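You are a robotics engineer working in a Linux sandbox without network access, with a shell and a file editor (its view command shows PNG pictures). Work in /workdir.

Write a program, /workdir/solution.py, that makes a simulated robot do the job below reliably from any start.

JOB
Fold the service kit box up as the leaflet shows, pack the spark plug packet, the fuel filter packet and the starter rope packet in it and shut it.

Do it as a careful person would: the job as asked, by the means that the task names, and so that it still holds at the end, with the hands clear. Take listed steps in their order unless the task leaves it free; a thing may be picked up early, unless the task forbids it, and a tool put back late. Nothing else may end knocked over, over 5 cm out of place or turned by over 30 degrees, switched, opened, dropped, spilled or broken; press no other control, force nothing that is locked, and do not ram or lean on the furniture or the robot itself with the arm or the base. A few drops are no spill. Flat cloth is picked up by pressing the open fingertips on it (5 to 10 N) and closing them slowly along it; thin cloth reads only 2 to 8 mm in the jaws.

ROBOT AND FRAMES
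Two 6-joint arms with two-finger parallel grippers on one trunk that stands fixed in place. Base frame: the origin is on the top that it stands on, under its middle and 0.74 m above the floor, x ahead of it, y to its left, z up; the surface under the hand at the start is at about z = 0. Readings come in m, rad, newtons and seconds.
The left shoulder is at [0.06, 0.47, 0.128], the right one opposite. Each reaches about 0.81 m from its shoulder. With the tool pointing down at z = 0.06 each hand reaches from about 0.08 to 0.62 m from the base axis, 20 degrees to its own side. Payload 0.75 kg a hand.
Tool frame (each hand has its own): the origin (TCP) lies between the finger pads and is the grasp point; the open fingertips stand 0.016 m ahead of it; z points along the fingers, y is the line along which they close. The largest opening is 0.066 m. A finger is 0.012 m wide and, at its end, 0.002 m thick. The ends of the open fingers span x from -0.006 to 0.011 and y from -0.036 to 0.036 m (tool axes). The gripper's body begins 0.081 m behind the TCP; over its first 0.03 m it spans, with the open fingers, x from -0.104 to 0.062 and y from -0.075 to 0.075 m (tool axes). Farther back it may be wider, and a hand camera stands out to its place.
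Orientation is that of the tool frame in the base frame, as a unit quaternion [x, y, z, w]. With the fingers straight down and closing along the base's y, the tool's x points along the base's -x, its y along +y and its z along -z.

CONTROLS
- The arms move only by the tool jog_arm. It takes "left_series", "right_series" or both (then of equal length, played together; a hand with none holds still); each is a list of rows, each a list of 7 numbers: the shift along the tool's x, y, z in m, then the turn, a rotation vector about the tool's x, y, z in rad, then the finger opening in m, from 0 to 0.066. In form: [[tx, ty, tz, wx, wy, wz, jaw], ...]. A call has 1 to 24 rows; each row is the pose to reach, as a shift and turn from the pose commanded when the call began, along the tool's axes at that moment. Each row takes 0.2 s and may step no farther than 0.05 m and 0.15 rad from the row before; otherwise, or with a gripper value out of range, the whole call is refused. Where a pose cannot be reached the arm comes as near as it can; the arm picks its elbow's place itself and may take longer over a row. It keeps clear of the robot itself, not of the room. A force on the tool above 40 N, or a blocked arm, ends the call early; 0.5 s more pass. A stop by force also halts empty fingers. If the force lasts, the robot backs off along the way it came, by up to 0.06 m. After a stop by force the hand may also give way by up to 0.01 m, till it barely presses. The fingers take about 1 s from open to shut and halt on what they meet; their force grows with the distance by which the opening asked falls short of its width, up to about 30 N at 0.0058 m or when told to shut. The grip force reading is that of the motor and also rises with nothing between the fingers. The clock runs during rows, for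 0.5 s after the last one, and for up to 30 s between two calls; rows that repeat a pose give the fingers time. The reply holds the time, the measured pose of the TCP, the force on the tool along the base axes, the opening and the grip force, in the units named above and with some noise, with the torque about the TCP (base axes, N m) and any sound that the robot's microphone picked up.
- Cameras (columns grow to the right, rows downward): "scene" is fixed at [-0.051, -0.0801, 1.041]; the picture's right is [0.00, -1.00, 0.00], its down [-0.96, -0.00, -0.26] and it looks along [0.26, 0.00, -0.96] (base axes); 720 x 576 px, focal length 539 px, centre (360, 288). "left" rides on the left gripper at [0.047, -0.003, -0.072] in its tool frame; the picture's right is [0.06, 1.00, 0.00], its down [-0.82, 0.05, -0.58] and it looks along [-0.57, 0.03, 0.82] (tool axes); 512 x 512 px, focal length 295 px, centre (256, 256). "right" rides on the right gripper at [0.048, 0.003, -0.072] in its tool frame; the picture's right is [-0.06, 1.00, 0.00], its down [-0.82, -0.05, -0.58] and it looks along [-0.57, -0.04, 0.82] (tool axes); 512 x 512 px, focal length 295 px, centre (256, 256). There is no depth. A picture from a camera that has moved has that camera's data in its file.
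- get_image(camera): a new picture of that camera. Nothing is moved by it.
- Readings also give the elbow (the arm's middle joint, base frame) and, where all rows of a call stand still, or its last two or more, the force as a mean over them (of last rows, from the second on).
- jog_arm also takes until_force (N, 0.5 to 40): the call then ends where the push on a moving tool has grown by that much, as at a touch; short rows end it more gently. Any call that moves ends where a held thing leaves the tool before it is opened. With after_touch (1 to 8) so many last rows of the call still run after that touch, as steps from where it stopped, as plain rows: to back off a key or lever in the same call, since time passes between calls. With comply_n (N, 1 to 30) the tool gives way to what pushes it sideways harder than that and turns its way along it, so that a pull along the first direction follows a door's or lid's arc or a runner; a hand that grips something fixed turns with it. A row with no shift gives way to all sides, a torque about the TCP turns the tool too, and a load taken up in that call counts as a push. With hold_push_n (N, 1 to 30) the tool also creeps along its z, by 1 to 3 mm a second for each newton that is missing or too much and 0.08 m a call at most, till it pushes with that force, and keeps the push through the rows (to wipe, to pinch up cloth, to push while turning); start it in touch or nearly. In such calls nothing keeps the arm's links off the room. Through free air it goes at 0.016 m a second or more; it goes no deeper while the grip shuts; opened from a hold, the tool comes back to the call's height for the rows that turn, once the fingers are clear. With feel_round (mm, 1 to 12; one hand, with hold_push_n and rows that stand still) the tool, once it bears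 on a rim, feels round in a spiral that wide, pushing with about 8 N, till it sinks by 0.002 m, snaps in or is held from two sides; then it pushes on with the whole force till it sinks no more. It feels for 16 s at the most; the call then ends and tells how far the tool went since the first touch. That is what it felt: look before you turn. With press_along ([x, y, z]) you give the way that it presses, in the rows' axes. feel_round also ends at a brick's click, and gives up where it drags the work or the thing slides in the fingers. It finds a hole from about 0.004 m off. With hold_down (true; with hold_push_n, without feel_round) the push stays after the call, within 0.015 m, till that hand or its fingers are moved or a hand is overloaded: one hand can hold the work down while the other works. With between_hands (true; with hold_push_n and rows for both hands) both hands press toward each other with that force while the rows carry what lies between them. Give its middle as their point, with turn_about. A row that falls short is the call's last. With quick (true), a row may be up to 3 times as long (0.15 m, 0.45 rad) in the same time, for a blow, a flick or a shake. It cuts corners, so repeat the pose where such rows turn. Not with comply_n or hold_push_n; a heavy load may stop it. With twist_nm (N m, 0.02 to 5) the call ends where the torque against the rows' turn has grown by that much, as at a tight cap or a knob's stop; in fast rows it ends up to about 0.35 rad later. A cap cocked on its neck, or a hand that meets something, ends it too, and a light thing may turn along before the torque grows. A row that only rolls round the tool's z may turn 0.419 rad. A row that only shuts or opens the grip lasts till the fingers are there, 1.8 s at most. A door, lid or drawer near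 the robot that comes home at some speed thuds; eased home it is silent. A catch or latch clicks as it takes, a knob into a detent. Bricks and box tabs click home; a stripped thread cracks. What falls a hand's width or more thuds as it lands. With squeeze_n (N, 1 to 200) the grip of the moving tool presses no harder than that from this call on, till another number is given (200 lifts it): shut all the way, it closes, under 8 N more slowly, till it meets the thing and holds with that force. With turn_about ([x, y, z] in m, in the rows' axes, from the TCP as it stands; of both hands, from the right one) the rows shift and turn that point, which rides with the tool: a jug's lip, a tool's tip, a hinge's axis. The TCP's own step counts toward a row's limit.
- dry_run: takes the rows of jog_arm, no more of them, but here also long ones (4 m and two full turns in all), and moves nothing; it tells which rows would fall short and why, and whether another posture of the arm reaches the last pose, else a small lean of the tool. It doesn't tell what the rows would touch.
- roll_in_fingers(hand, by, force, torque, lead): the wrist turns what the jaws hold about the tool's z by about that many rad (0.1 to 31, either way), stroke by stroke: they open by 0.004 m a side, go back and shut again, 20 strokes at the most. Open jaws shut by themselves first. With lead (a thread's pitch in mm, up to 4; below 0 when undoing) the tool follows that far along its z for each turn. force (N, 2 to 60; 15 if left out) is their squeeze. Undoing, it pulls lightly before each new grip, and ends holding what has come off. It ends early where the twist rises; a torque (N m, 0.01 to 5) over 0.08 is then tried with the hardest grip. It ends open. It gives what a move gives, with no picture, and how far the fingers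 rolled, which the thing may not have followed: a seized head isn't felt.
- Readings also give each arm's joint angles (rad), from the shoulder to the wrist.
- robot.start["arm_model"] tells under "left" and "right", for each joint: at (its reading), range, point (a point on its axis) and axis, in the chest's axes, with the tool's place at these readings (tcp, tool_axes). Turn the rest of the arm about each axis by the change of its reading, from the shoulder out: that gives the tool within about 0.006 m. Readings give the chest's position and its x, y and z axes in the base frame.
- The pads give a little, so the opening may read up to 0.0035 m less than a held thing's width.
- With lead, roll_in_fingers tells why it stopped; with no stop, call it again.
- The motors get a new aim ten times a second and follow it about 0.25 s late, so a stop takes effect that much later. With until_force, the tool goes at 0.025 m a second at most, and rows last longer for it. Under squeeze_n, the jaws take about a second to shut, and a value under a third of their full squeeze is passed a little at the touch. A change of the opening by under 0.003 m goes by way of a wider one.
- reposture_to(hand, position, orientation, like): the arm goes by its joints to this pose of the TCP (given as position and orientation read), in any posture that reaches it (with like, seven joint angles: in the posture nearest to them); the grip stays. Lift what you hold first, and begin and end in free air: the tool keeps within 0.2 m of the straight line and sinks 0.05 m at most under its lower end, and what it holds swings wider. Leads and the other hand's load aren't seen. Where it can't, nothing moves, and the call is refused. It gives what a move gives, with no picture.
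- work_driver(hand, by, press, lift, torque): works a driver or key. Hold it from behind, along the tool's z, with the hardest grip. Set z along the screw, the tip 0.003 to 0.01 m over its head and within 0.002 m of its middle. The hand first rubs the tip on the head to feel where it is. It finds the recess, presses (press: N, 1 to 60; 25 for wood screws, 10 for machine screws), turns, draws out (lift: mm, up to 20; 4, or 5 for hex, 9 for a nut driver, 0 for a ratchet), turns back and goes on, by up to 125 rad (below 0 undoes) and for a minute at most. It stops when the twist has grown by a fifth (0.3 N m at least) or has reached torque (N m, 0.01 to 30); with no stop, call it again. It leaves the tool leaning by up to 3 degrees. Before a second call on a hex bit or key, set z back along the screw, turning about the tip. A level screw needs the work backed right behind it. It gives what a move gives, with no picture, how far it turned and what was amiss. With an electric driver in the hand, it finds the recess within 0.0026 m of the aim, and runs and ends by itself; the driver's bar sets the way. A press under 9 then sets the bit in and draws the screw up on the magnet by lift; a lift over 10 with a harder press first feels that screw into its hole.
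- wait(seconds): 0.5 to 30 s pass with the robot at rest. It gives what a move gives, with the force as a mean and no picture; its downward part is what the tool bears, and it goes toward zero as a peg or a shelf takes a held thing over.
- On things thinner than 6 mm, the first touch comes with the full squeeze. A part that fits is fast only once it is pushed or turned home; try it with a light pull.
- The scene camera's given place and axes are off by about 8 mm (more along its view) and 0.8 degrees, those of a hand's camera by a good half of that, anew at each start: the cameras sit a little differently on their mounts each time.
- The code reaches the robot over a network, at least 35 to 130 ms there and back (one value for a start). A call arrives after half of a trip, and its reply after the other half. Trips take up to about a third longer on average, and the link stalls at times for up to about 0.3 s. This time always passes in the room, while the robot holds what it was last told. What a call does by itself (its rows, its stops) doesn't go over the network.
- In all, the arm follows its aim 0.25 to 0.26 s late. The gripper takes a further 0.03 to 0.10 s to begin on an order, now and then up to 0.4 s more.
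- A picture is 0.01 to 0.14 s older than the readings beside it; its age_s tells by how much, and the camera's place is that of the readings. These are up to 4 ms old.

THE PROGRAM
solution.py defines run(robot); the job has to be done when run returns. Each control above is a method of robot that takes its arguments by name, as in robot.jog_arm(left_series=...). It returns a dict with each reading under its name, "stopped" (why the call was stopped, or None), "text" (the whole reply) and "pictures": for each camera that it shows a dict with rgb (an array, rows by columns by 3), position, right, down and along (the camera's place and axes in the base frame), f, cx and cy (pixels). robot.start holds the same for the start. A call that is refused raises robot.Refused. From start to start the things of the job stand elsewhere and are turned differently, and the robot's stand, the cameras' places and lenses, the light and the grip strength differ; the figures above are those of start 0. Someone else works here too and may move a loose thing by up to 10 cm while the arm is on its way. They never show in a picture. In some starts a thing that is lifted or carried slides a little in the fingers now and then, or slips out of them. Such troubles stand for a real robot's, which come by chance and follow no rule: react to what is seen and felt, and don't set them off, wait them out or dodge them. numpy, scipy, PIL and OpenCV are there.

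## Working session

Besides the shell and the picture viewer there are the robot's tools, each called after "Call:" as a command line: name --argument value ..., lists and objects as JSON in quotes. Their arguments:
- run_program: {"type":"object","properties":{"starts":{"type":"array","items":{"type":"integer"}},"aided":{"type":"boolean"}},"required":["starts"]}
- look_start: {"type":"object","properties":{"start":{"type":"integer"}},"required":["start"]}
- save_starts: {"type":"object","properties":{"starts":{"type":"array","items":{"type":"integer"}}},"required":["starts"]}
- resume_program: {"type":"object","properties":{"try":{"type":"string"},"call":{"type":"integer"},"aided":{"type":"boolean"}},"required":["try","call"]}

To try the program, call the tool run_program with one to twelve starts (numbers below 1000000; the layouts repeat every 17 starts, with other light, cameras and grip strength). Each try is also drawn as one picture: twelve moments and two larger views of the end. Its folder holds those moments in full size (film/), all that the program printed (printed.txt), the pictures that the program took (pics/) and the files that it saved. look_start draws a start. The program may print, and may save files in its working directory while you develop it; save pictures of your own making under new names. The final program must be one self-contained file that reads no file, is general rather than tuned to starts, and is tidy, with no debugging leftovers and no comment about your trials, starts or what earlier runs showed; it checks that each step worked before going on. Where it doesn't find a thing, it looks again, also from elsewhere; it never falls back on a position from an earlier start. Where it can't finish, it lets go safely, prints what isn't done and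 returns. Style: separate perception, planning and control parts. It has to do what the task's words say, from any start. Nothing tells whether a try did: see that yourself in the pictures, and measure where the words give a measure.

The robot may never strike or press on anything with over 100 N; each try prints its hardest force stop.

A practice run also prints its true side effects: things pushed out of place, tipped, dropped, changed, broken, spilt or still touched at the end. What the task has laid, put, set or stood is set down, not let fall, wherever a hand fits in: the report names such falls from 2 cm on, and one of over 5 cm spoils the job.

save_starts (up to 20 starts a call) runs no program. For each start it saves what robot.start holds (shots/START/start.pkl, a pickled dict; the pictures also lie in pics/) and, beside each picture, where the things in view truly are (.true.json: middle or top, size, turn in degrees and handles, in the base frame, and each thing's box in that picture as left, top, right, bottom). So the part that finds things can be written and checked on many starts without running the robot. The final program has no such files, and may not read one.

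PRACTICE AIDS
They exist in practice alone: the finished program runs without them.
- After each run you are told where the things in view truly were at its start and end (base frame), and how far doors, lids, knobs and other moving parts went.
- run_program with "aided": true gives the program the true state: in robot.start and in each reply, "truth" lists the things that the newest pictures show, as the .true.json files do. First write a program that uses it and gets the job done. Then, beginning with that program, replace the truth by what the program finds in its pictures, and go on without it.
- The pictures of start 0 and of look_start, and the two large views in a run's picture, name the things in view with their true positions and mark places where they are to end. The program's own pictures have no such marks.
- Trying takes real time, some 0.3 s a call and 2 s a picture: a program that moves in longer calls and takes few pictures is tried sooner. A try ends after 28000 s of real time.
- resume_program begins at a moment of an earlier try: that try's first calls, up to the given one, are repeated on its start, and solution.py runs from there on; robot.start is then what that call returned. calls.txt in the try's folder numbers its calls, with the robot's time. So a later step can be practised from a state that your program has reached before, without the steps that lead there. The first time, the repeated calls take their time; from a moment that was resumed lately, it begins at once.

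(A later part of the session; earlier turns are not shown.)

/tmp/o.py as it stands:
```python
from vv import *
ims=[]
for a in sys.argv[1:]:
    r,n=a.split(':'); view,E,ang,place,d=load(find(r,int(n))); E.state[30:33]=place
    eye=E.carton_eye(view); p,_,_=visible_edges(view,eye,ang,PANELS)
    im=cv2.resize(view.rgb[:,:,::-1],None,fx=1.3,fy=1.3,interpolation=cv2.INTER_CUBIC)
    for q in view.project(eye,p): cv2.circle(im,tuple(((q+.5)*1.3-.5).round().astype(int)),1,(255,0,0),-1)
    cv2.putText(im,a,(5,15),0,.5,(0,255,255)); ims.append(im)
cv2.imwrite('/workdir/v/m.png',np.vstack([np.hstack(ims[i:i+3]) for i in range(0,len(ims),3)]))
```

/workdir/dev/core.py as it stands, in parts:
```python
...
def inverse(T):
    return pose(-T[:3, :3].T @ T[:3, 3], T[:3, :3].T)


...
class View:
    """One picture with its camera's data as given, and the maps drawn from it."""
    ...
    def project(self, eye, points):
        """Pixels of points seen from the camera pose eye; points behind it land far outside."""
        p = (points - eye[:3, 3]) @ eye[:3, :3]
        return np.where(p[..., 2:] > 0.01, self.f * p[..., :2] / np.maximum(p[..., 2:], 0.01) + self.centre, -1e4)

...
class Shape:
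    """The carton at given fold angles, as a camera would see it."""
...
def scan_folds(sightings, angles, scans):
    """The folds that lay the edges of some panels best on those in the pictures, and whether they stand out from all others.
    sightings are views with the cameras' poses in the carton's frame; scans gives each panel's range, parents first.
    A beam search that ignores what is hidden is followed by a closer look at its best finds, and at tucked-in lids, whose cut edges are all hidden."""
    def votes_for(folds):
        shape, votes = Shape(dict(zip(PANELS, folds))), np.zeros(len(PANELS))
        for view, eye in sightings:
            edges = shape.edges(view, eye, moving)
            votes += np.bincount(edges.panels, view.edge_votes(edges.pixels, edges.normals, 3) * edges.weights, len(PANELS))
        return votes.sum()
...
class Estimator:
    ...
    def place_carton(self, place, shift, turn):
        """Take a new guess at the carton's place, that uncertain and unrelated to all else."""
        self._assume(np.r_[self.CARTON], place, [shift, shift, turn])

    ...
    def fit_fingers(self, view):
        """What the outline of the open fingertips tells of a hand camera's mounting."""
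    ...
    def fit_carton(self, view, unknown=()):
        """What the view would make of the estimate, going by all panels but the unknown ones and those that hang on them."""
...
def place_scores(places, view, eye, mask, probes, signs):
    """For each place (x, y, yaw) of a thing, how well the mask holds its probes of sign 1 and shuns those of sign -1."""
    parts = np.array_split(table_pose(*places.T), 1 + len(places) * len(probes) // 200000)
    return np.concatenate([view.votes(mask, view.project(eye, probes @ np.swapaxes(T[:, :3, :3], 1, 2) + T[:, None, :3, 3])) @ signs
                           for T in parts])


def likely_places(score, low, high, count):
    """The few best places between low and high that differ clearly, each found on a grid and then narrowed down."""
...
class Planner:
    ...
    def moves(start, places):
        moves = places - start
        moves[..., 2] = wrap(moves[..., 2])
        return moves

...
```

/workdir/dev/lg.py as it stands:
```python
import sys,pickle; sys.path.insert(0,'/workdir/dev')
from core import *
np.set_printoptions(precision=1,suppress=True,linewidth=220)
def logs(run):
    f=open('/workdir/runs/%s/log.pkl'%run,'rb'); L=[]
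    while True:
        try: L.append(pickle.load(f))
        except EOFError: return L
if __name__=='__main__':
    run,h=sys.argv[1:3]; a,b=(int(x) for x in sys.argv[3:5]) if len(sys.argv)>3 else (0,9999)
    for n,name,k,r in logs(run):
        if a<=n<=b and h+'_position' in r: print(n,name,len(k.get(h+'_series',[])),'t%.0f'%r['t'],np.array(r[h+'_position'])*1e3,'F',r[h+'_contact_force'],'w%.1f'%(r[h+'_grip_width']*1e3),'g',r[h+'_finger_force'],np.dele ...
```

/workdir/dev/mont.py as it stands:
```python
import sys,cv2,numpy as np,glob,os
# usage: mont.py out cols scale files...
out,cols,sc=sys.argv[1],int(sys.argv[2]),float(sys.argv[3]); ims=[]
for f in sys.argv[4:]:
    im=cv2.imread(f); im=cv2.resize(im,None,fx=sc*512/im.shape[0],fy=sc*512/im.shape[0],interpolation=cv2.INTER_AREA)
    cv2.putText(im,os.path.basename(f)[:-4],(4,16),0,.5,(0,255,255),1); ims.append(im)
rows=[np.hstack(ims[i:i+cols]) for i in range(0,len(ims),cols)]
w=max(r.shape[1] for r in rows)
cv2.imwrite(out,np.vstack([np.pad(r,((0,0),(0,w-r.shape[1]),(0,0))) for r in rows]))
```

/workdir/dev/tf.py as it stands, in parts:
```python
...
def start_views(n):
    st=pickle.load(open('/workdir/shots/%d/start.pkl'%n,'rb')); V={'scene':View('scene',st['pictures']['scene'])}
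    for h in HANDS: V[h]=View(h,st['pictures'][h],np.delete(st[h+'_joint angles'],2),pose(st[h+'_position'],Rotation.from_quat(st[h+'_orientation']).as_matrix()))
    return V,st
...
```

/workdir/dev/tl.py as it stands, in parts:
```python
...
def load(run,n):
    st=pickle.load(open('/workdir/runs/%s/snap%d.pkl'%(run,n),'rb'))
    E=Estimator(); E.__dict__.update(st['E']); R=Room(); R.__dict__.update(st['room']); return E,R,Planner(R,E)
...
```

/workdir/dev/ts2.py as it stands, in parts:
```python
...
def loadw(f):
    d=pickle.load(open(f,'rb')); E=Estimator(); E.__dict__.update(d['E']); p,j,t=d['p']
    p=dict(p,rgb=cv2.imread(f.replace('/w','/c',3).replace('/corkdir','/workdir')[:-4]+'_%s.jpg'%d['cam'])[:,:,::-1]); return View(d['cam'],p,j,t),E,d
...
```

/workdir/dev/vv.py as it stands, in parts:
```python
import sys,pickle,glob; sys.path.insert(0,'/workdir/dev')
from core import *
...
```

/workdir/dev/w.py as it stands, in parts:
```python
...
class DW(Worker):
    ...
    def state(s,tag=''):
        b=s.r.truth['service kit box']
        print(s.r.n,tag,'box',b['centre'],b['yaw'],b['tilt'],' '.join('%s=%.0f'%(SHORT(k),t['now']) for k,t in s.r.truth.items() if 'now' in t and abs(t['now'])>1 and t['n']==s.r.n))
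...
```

View /workdir/v/m.png

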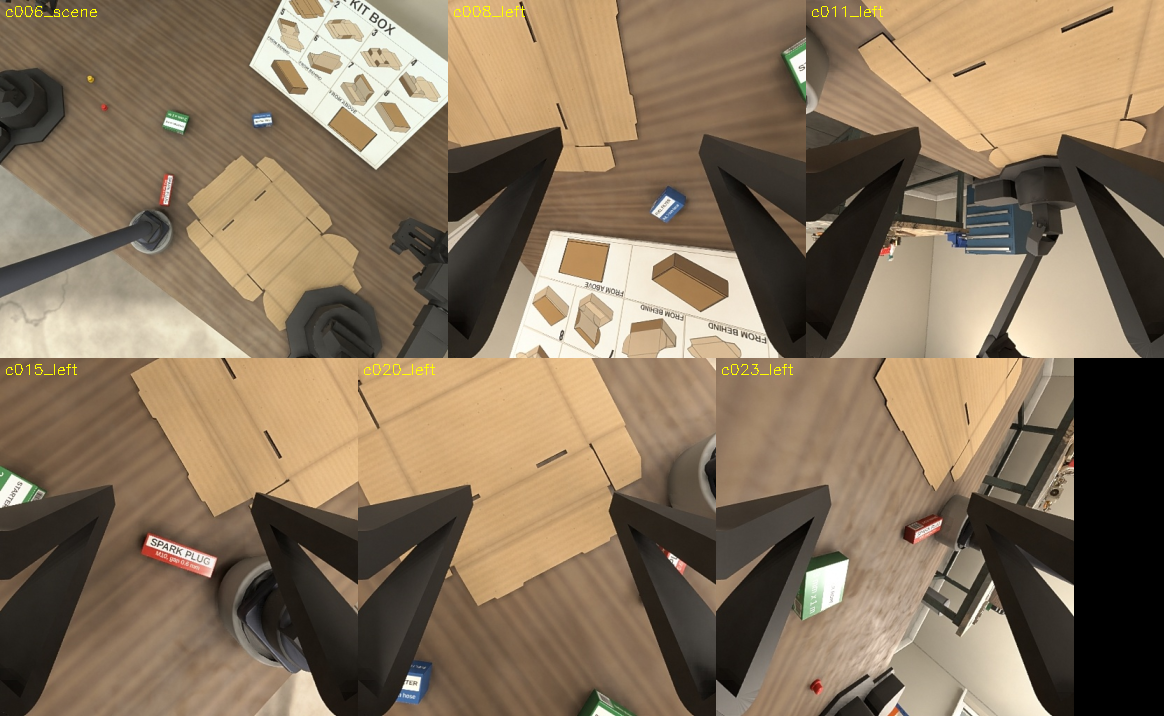

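```bash
cd /workdir && cat dev/ts2.py | head -40; python3 - <<'E'
import sys; sys.path.insert(0,'dev')
from ts2 import *
np.set_printoptions(precision=1)
for n in (6,8,9,11,12,15,16):
    view,E,d=loadw('runs/077_start8/w%03d.pkl'%n); b=d['truth']['service kit box']; f=E.fit_carton(view)
    print(n,view.camera,E.state[E.CARTON]*[1e3,1e3,1/DEG],np.array(b['centre'][:2])*1e3,b['yaw'],'fit %.0f %.2f'%f[2:4], f.state[E.CARTON]*[1e3,1e3,1/DEG], 'fingers %.2f'%E.fit_fingers(view).share if n in(8,11,15) else '')
view,E,d=loadw('runs/077_start8/w006.pkl')
eye=E.eye(view); place=np.array([.22,-.08,0]); sp=np.array((0.24, 0.34, np.pi))
probes, signs = (column[::3] for column in Shape(E.angles).probes(inverse(E.carton) @ eye))
for p in likely_places(lambda places: place_scores(places, view, eye, view.card, probes, signs), place-sp, place+sp, 4):
    t=copy.deepcopy(E); t.place_carton(p,.012,4*DEG); f=t.fit_carton(view); print(p*[1e3,1e3,1/DEG],'%.0f %.2f'%f[2:4],f.state[E.CARTON]*[1e3,1e3,1/DEG])
cv2.imwrite('v/m.png',np.hstack([view.rgb[:,:,::-1],np.dstack([view.card*255,view.robot*255,view.card*255]).astype(np.uint8)]))
E
```

```text
# ts2.py runs... : redo the logged scans
from o import *
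import glob,time
SHORT=lambda k:''.join(w[0] for w in k.split()).upper() if ' ' in k else k
def loadw(f):
    d=pickle.load(open(f,'rb')); E=Estimator(); E.__dict__.update(d['E']); p,j,t=d['p']
    p=dict(p,rgb=cv2.imread(f.replace('/w','/c',3).replace('/corkdir','/workdir')[:-4]+'_%s.jpg'%d['cam'])[:,:,::-1]); return View(d['cam'],p,j,t),E,d
FRONTS={"front wall": (-3, 97), "wall top": (0, 99), "inner wall": (-3, 125)}; LIDS={"back wall":(20,96),"lid":(-3,100),"flap":(20,110)}

if __name__=='__main__':
  only=sys.argv[1]
  for run in sys.argv[2:]:
    S=[]; last=-9
    for f in sorted(glob.glob('/workdir/runs/%s/w*.pkl'%run)):
        d=pickle.load(open(f,'rb')); sc=d.get('scans'); n=int(f[-7:-4])
        if not sc: continue
        if 'inner wall' in sc: sc={k:np.array(v)*DEG for k,v in FRONTS.items()}
        if 'lid' in sc: sc={k:np.array(v)*DEG for k,v in LIDS.items()}
        if only!='all' and only not in sc or only=='all' and 'inner wall' in sc: continue
        if n>last+3: S=[]
        last=n
        view,E,d=loadw(f); t=time.time(); r=E.fit_carton(view,sc); S.append((view,E.carton_eye(view,r.state))); folds,(b,rv)=scan_folds(S,E.angles,sc)
        E.expect_folds(folds,.06); fit=E.fit_carton(view); t=time.time()-t; E.accept(fit)
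        T=d['truth']; e={k:E.angles[k]/DEG-T[k]['now'] for k in sc}
        bad=[k for k in e if abs(e[k])>(30 if k in('wall top','inner wall') else 4)] or ('inner wall' in e and abs(sum(e.values()))>4)
        if bad or b-rv<10 or not fit.good or only!='all': print(run[-1],n,len(S),'%.2f'%r.share,'%.2f'%fit.share,'%.0f-%.0f'%(b,rv),*['%s%.0f(%.0f)'%(SHORT(k),E.angles[k]/DEG,T[k]['now']) for k in sc],'BAD'*bool(bad))
6 scene [220. -80.   0.] [ 163. -199.] 169.0 fit 238 0.55 [ 189.8 -153.9  -11.1] 
8 left [ 189.9 -153.9  -11.1] [ 163. -199.] 169.0 fit 64 0.32 [ 187.3 -169.2  -11.6] fingers 0.99
9 scene [ 189.9 -153.9  -11.1] [ 163. -199.] 169.0 fit 245 0.58 [ 187.5 -156.2  -11.1] 
11 left [ 187.7 -156.2  -11.1] [ 163. -199.] 169.0 fit 118 0.48 [ 178.9 -162.2  -11.2] fingers 0.94
12 scene [ 187.7 -156.2  -11.1] [ 163. -199.] 169.0 fit 247 0.64 [ 186.  -157.8  -11.1] 
15 left [ 186.1 -158.   -11.1] [ 163. -199.] 169.0 fit 33 0.23 [ 173.4 -181.6  -11. ] fingers 0.99
16 scene [ 186.1 -158.   -11.1] [ 163. -199.] 169.0 fit 245 0.57 [ 185.  -159.5  -11.1] 
[ 174.6 -194.8  168.5] 393 1.00 [ 173.9 -198.1  168.6]
[ 157.6 -283.6  -11. ] 63 0.17 [ 158.9 -287.6   -7.3]
[ 178.1 -196.4  164. ] 393 1.00 [ 175.8 -199.   168.5]
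[ 167.8 -188.8 -175.8] 392 1.00 [ 170.3 -194.7 -190.9]
```

View /workdir/v/m.png

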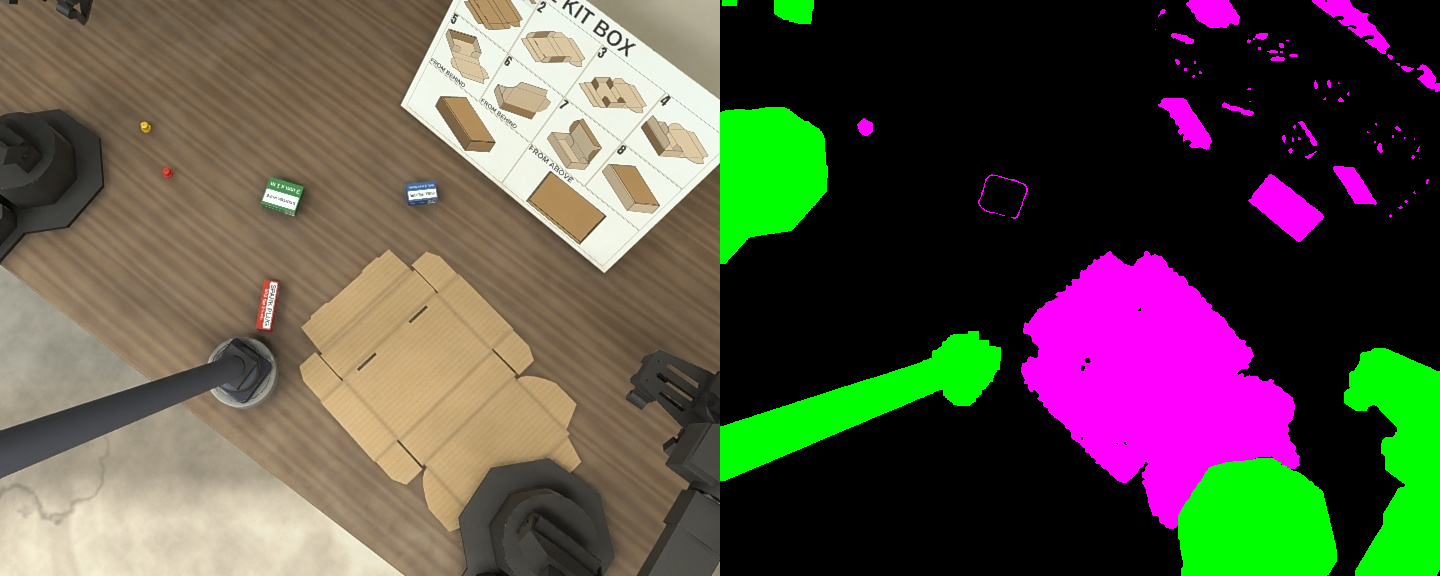

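```bash
cd /workdir && python3 - <<'E'
import sys; sys.path.insert(0,'dev')
from ts2 import *
np.set_printoptions(precision=0,linewidth=250)
last=None
for f in sorted(glob.glob('runs/077_start3/w???.pkl')):
    n=int(f[-7:-4])
    if n>475: break
    d=pickle.load(open(f,'rb')); s=d['E']['state']; b=d['truth']['service kit box']
    if n<60 or (last is not None and np.abs(s[:30]-last[:30]).max()<.0025 and n<355): continue
    last=s
    print(n,d['cam'][0],'L',s[0:6]*1e3,s[6:9]*1e3,'R',s[12:18]*1e3,s[18:21]*1e3,'e',Planner.moves(np.array([*b['centre'][:2],b['yaw']*DEG]),s[30:33])*[1e3,1e3,1/DEG],'tilt',b['tilt'],'z%.0f'%(b['centre'][2]*1e3))
print(np.sqrt(np.diag(d['E']['covariance']))[:33]*1e3)
E
grep -n "" runs/077_start3/say.txt | sed -n 28,50p | cut -c1-170
```

```text
62 l L [  6.  -7.  -5.  28. -61. -46.] [-3.  1. -3.] R [ -2.  -1.   4. -19. -14.  27.] [ 2. -3. -0.] e [ 3. -2. -0.] tilt 0 z2
225 r L [  5.  -6.  -6.  30. -61. -49.] [-3.  1. -3.] R [ -4.   0.   4. -19. -14.  25.] [ 2. -4. -0.] e [ 5. -1. -1.] tilt 0 z2
359 r L [  6.  -5.  -5.  28. -61. -47.] [-3.  0. -3.] R [ -4.   0.   4. -19. -14.  25.] [ 2. -4. -0.] e [ 7. -3. -0.] tilt 0 z2
360 s L [  6.  -5.  -5.  28. -61. -47.] [-3.  0. -3.] R [ -4.   0.   4. -19. -14.  25.] [ 2. -4. -0.] e [ 7. -3. -0.] tilt 0 z2
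366 l L [  6.  -5.  -5.  28. -61. -47.] [-3.  0. -3.] R [ -4.   0.   4. -19. -14.  25.] [ 2. -4. -0.] e [ 8. -2. -0.] tilt 0 z1
377 r L [  6.  -5.  -5.  28. -61. -48.] [-3.  1. -3.] R [ -4.   1.   4. -19. -14.  25.] [ 2. -4. -0.] e [ 6. -7.  0.] tilt 0 z2
379 l L [  6.  -5.  -5.  28. -61. -48.] [-3.  1. -3.] R [ -4.   1.   4. -19. -14.  25.] [ 2. -4. -0.] e [ 6. -7.  0.] tilt 0 z2
382 r L [  6.  -6.  -5.  28. -61. -47.] [-3.  0. -3.] R [ -4.   1.   3. -19. -14.  24.] [ 2. -4. -0.] e [ 8. -2.  0.] tilt 0 z2
391 l L [  6.  -6.  -5.  28. -61. -47.] [-3.  0. -3.] R [ -4.   1.   3. -19. -14.  24.] [ 2. -4. -0.] e [ 6. -0.  0.] tilt 0 z2
396 l L [  6.  -6.  -5.  28. -61. -48.] [-3.  0. -3.] R [ -4.   1.   3. -19. -14.  24.] [ 2. -4. -0.] e [ 8.  0. -1.] tilt 0 z2
400 r L [  6.  -6.  -5.  28. -61. -48.] [-3.  0. -3.] R [ -4.   1.   3. -19. -14.  24.] [ 2. -4. -0.] e [ 7. -1. -0.] tilt 0 z2
407 r L [  6.  -6.  -5.  28. -61. -48.] [-3.  0. -3.] R [ -4.   2.   3. -19. -14.  24.] [ 2. -4. -0.] e [ 7. -1. -1.] tilt 0 z2
416 l L [  6.  -6.  -5.  28. -61. -48.] [-3.  0. -3.] R [ -4.   2.   3. -19. -14.  24.] [ 2. -4. -0.] e [ 6. -2. -1.] tilt 0 z2
421 l L [  6.  -6.  -5.  29. -61. -48.] [-3.  0. -3.] R [ -4.   2.   3. -19. -14.  24.] [ 2. -4. -0.] e [ 9. -1.  0.] tilt 0 z2
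423 l L [  6.  -6.  -5.  29. -61. -48.] [-3.  0. -3.] R [ -4.   2.   3. -19. -14.  24.] [ 2. -4. -0.] e [ 9. -2.  0.] tilt 0 z2
428 l L [  6.  -6.  -5.  29. -61. -48.] [-3.  0. -3.] R [ -4.   2.   3. -19. -14.  24.] [ 2. -4. -0.] e [10. -4. -0.] tilt 0 z2
430 l L [  6.  -6.  -5.  29. -61. -48.] [-3.  0. -3.] R [ -4.   2.   3. -19. -14.  24.] [ 2. -4. -0.] e [ 8. -5. -0.] tilt 0 z2
435 l L [  6.  -6.  -5.  28. -61. -48.] [-3.  0. -3.] R [ -4.   1.   3. -19. -14.  24.] [ 2. -4. -0.] e [ 6. -3. -1.] tilt 0 z2
439 r L [  6.  -5.  -5.  29. -61. -48.] [-3.  1. -3.] R [ -4.   1.   3. -19. -14.  24.] [ 2. -4. -0.] e [ 7. -4. -0.] tilt 0 z2
444 r L [  6.  -5.  -5.  29. -61. -48.] [-3.  1. -3.] R [ -4.   2.   3. -19. -14.  24.] [ 2. -4. -0.] e [-29. -56. -34.] tilt 0 z2
445 s L [  6.  -5.  -5.  29. -61. -48.] [-3.  1. -3.] R [ -4.   2.   3. -19. -14.  24.] [ 2. -4. -0.] e [-29. -56. -34.] tilt 0 z2
447 r L [  6.  -5.  -5.  29. -61. -48.] [-3.  1. -3.] R [ -4.   2.   3. -19. -14.  24.] [ 2. -4. -0.] e [ 4. -4. -0.] tilt 0 z2
452 r L [  6.  -5.  -5.  28. -61. -48.] [-3.  1. -3.] R [ -4.   2.   3. -19. -14.  24.] [ 2. -4. -0.] e [-29. -55. -34.] tilt 0 z2
453 s L [  6.  -5.  -5.  28. -61. -48.] [-3.  1. -3.] R [ -4.   2.   3. -19. -14.  24.] [ 2. -4. -0.] e [-29. -55. -34.] tilt 0 z2
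455 r L [  6.  -5.  -5.  28. -61. -48.] [-3.  1. -3.] R [ -4.   2.   3. -19. -14.  24.] [ 2. -4. -0.] e [ 6. -2. -0.] tilt 0 z2
460 r L [  6.  -5.  -5.  28. -61. -48.] [-3.  1. -3.] R [ -4.   2.   3. -19. -14.  24.] [ 2. -4. -0.] e [-29. -56. -34.] tilt 0 z2
461 s L [  6.  -5.  -5.  28. -61. -48.] [-3.  1. -3.] R [ -4.   2.   3. -19. -14.  24.] [ 2. -4. -0.] e [-29. -56. -34.] tilt 0 z2
463 r L [  6.  -5.  -5.  28. -61. -48.] [-3.  1. -3.] R [ -4.   2.   3. -19. -14.  24.] [ 2. -4. -0.] e [ 7. -2. -0.] tilt 0 z2
468 r L [  6.  -5.  -5.  28. -61. -48.] [-3.  1. -3.] R [ -4.   2.   3. -19. -14.  24.] [ 2. -4. -0.] e [-28. -56. -34.] tilt 0 z2
469 s L [  6.  -5.  -5.  28. -61. -48.] [-3.  1. -3.] R [ -4.   2.   3. -19. -14.  24.] [ 2. -4. -0.] e [-28. -56. -34.] tilt 0 z2
471 r L [  6.  -5.  -5.  28. -61. -48.] [-3.  1. -3.] R [ -4.   2.   3. -19. -14.  24.] [ 2. -4. -0.] e [ 7. -2. -0.] tilt 0 z2
[ 1.  1.  2.  1.  1.  4.  0.  0.  0.  1.  2.  3.  1.  1.  2.  1.  1.  4.  0.  0.  0.  1.  2.  3.  3.  2.  1.  2.  3.  2.  3.  4. 16.]
28:326 t810 c69 SLIDE [ 179. -125.  159.] -> [ 200.    0. -180.]
29:333 t835 c70    drag r pinch [199.   2. 180.]
30:   [343] STOP in row 23 (left hand): the held thing left the tool;
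31:   [344] STOP in row 1 (left hand): the held thing left the tool; 
32:353 t871 c75 ROLL IW @341 l 0.65/0.27 (2) -> FW45(52) WT67(33) IW48(72) RS88(85) e[ 7. -3. -0.]
33:359 t889 c76    look failed right
34:Trying again, as the arm stopped in row 1 (left hand): the force on the tool passed its limit at 41 N.
35:379 t929 c81 ROLL IW @366 l 0.41/0.25 (3) -> FW42 WT53(33) IW53(72) e[ 8. -2.  0.]
36:Trying again, as the right hand did not come down on the card.
37:387 t946 c86 SLIDE [ 198.    1. -180.] -> [ 200.   80. -180.]
38:395 t974 c87    drag l pinch [ 200.   80. -180.]
39:Trying again, as the right hand did not come down on the card.
40:Trying again, as the right hand did not come down on the card.
41:412 t1010 c95 SLIDE [ 198.   78. -180.] -> [220.   0.  20.]
42:420 t1041 c96    drag l pinch [305. 104. 147.]
43:427 t1053 c97    drag l pinch [341. 119. 107.]
44:434 t1066 c98    drag l pinch [300. 106.  73.]
45:443 t1091 c99    drag r pinch [265.  53.  40.]
46:444 t1091 c100    look failed right
47:445 t1091 c100    look failed scene
48:451 t1106 c102    drag r pinch [265.  54.  40.]
49:452 t1106 c102    look failed right
50:453 t1106 c102    look failed scene
```

```bash
cd /workdir && python3 dev/an.py 077_start3 381 386; python3 dev/an.py 077_start3 397 404;  python3 dev/an.py 077_start3 436 452; python3 dev/mont.py v/m.png 3 0.7 runs/077_start3/c382_right.jpg runs/077_start3/c400_right.jpg runs/077_start3/c439_right.jpg runs/077_start3/c444_right.jpg runs/077_start3/c445_scene.jpg runs/077_start3/c447_right.jpg
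```

```text
381 r11 [14. 29. 60.][ 15. -11.  80.] F[ 5. 13.  1.] box[ 6. -7. -0.]    
383 r6 [16.  9. 45.] F[ 1.  3. -6.] box[ 8. -2. -0.]    
384 r9 [19. 13. 24.] F[ 0. -1. -3.] box[ 8. -2. -0.]    
385 r2 [19. 11. 40.][19. -1. 47.] F[-1. -0.  7.] box[ 8. -2. -0.]    
386 r4 [14. 18. 95.][ 15.   6. 103.] F[ 2. 13.  2.] box[ 8. -2. -0.]    
397 l18 [ -51. -423.  191.][ -51. -357.  191.] F[ 8. -2. -3.] box[8. 0. 1.]    
398 r24 [-130.  256.  146.][-171.  243.  155.] F[-9. -8.  3.] box[8. 0. 1.]    
399 r16 [17. 34. 70.][18. -6. 90.] F[ -2. -14.  -0.] box[8. 0. 1.]    
401 r7 [17. 10. 53.] F[ 2.  2. -5.] box[ 7. -1.  0.]    
402 r11 [18. 14. 30.] F[ 1.  3. -3.] box[ 7. -1.  0.]    
403 r2 [18. 16. 34.][18.  4. 40.] F[-0. -1.  7.] box[ 7. -1.  0.]    
404 r4 [12. 22. 93.][ 13.  10. 101.] F[ 4. 16.  2.] box[ 7. -1.  0.]    
436 l24 [273.  23. 156.][254.  86. 156.] F[ 1. 10. -1.] box[1. 7. 1.]    
437 l20 [366. 161. 191.][303. 142. 191.] F[-1.  8. -3.] box[1. 7. 1.]    
438 r18 [-75.  -4. 118.][-119.   -5.  110.] F[16. -2.  3.] box[1. 7. 1.]    
440 r9 [-71.  -1.  62.][-100.   -1.   57.] F[-3.  1. -5.] box[2. 8. 0.]    
441 r2 [-87.  -0.  56.] F[13. -1.  2.] box[2. 8. 0.]    
442 r16 [-144.   74.   52.] F[-16.  -0.   1.] box[2. 8. 0.]    
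443 r8 [-119.   65.  110.][-156.   89.  103.] F[0. 1. 7.] box[2. 8. 0.]    
446 r6 [ -1. -23. 117.][-38. -47. 110.] F[15.  8.  4.] box[59. 24. 34.]    
448 r9 [-69.  -4.  62.][-99.  -4.  57.] F[-3.  1. -4.] box[3. 5. 0.]    
449 r2 [-84.  -4.  58.] F[ 4. -0. -2.] box[3. 5. 0.]    
450 r15 [-143.   71.   52.] F[-17.   0.   1.] box[3. 5. 0.]    
451 r8 [-119.   62.  109.][-155.   86.  103.] F[1. 1. 8.] box[3. 5. 0.]    
```

View /workdir/v/m.png

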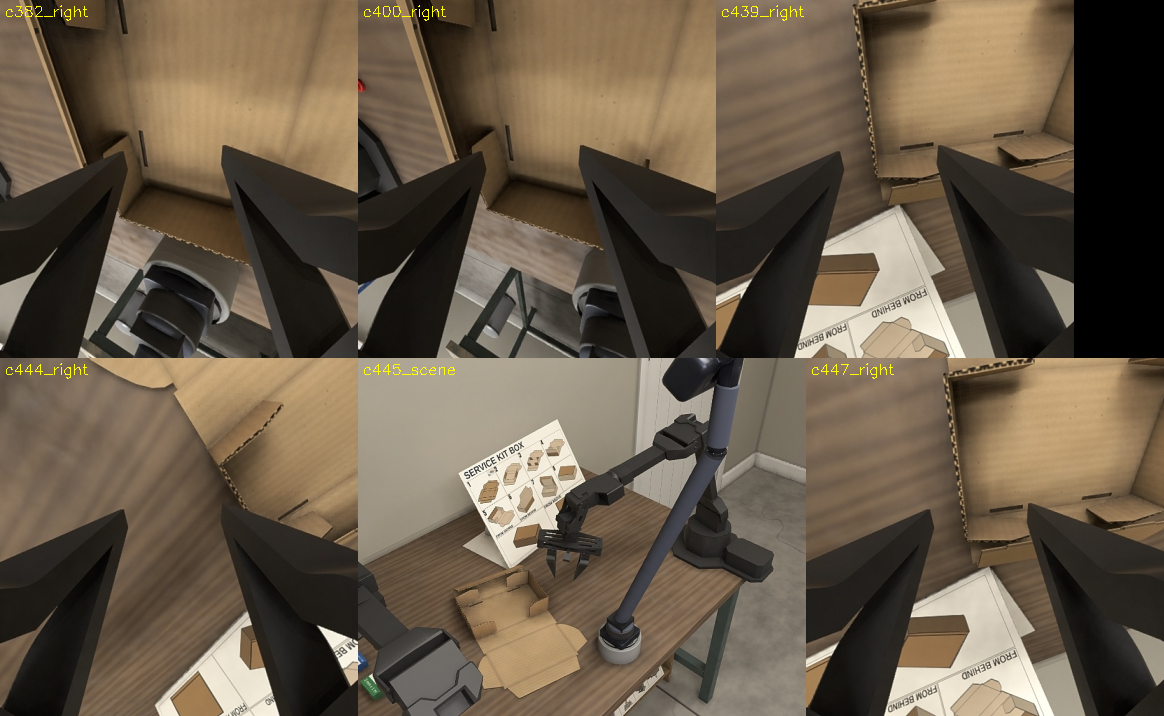

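```bash
cd /workdir && cat > dev/mast.py <<'E'
import sys; sys.path.insert(0,'/workdir/dev')
from core import *
import pickle
ims=[]
for s in (3,5,7,8,12,13):
    st=pickle.load(open('shots/%d/start.pkl'%s,'rb')); v=View('scene',st['pictures']['scene']); im=v.rgb[:,:,::-1].copy()
    print(s,v.given[:3,3].round(2))
    for x,c in ((0,(0,0,255)),(-.1,(0,255,0)),(-.2,(255,0,0))):
        for z in np.arange(0,.81,.1):
            p=v.project(v.given,np.array([x,0,z])); cv2.circle(im,tuple(int(a) for a in p),3,c,-1); cv2.putText(im,'%d'%round(z*10),tuple(int(a)+3 for a in p),0,.4,c)
    ims.append(cv2.resize(im,None,fx=.7,fy=.7))
cv2.imwrite('v/m.png',np.vstack([np.hstack(ims[:3]),np.hstack(ims[3:])]))
E
python3 dev/mast.py
```

```text
3 [-0.46  0.6   0.9 ]
5 [-0.09  0.65  0.32]
7 [-0.06 -0.32  1.  ]
8 [ 0.01 -0.21  1.  ]
12 [-0.14 -0.07  0.96]
13 [-0.34  0.42  0.78]
```

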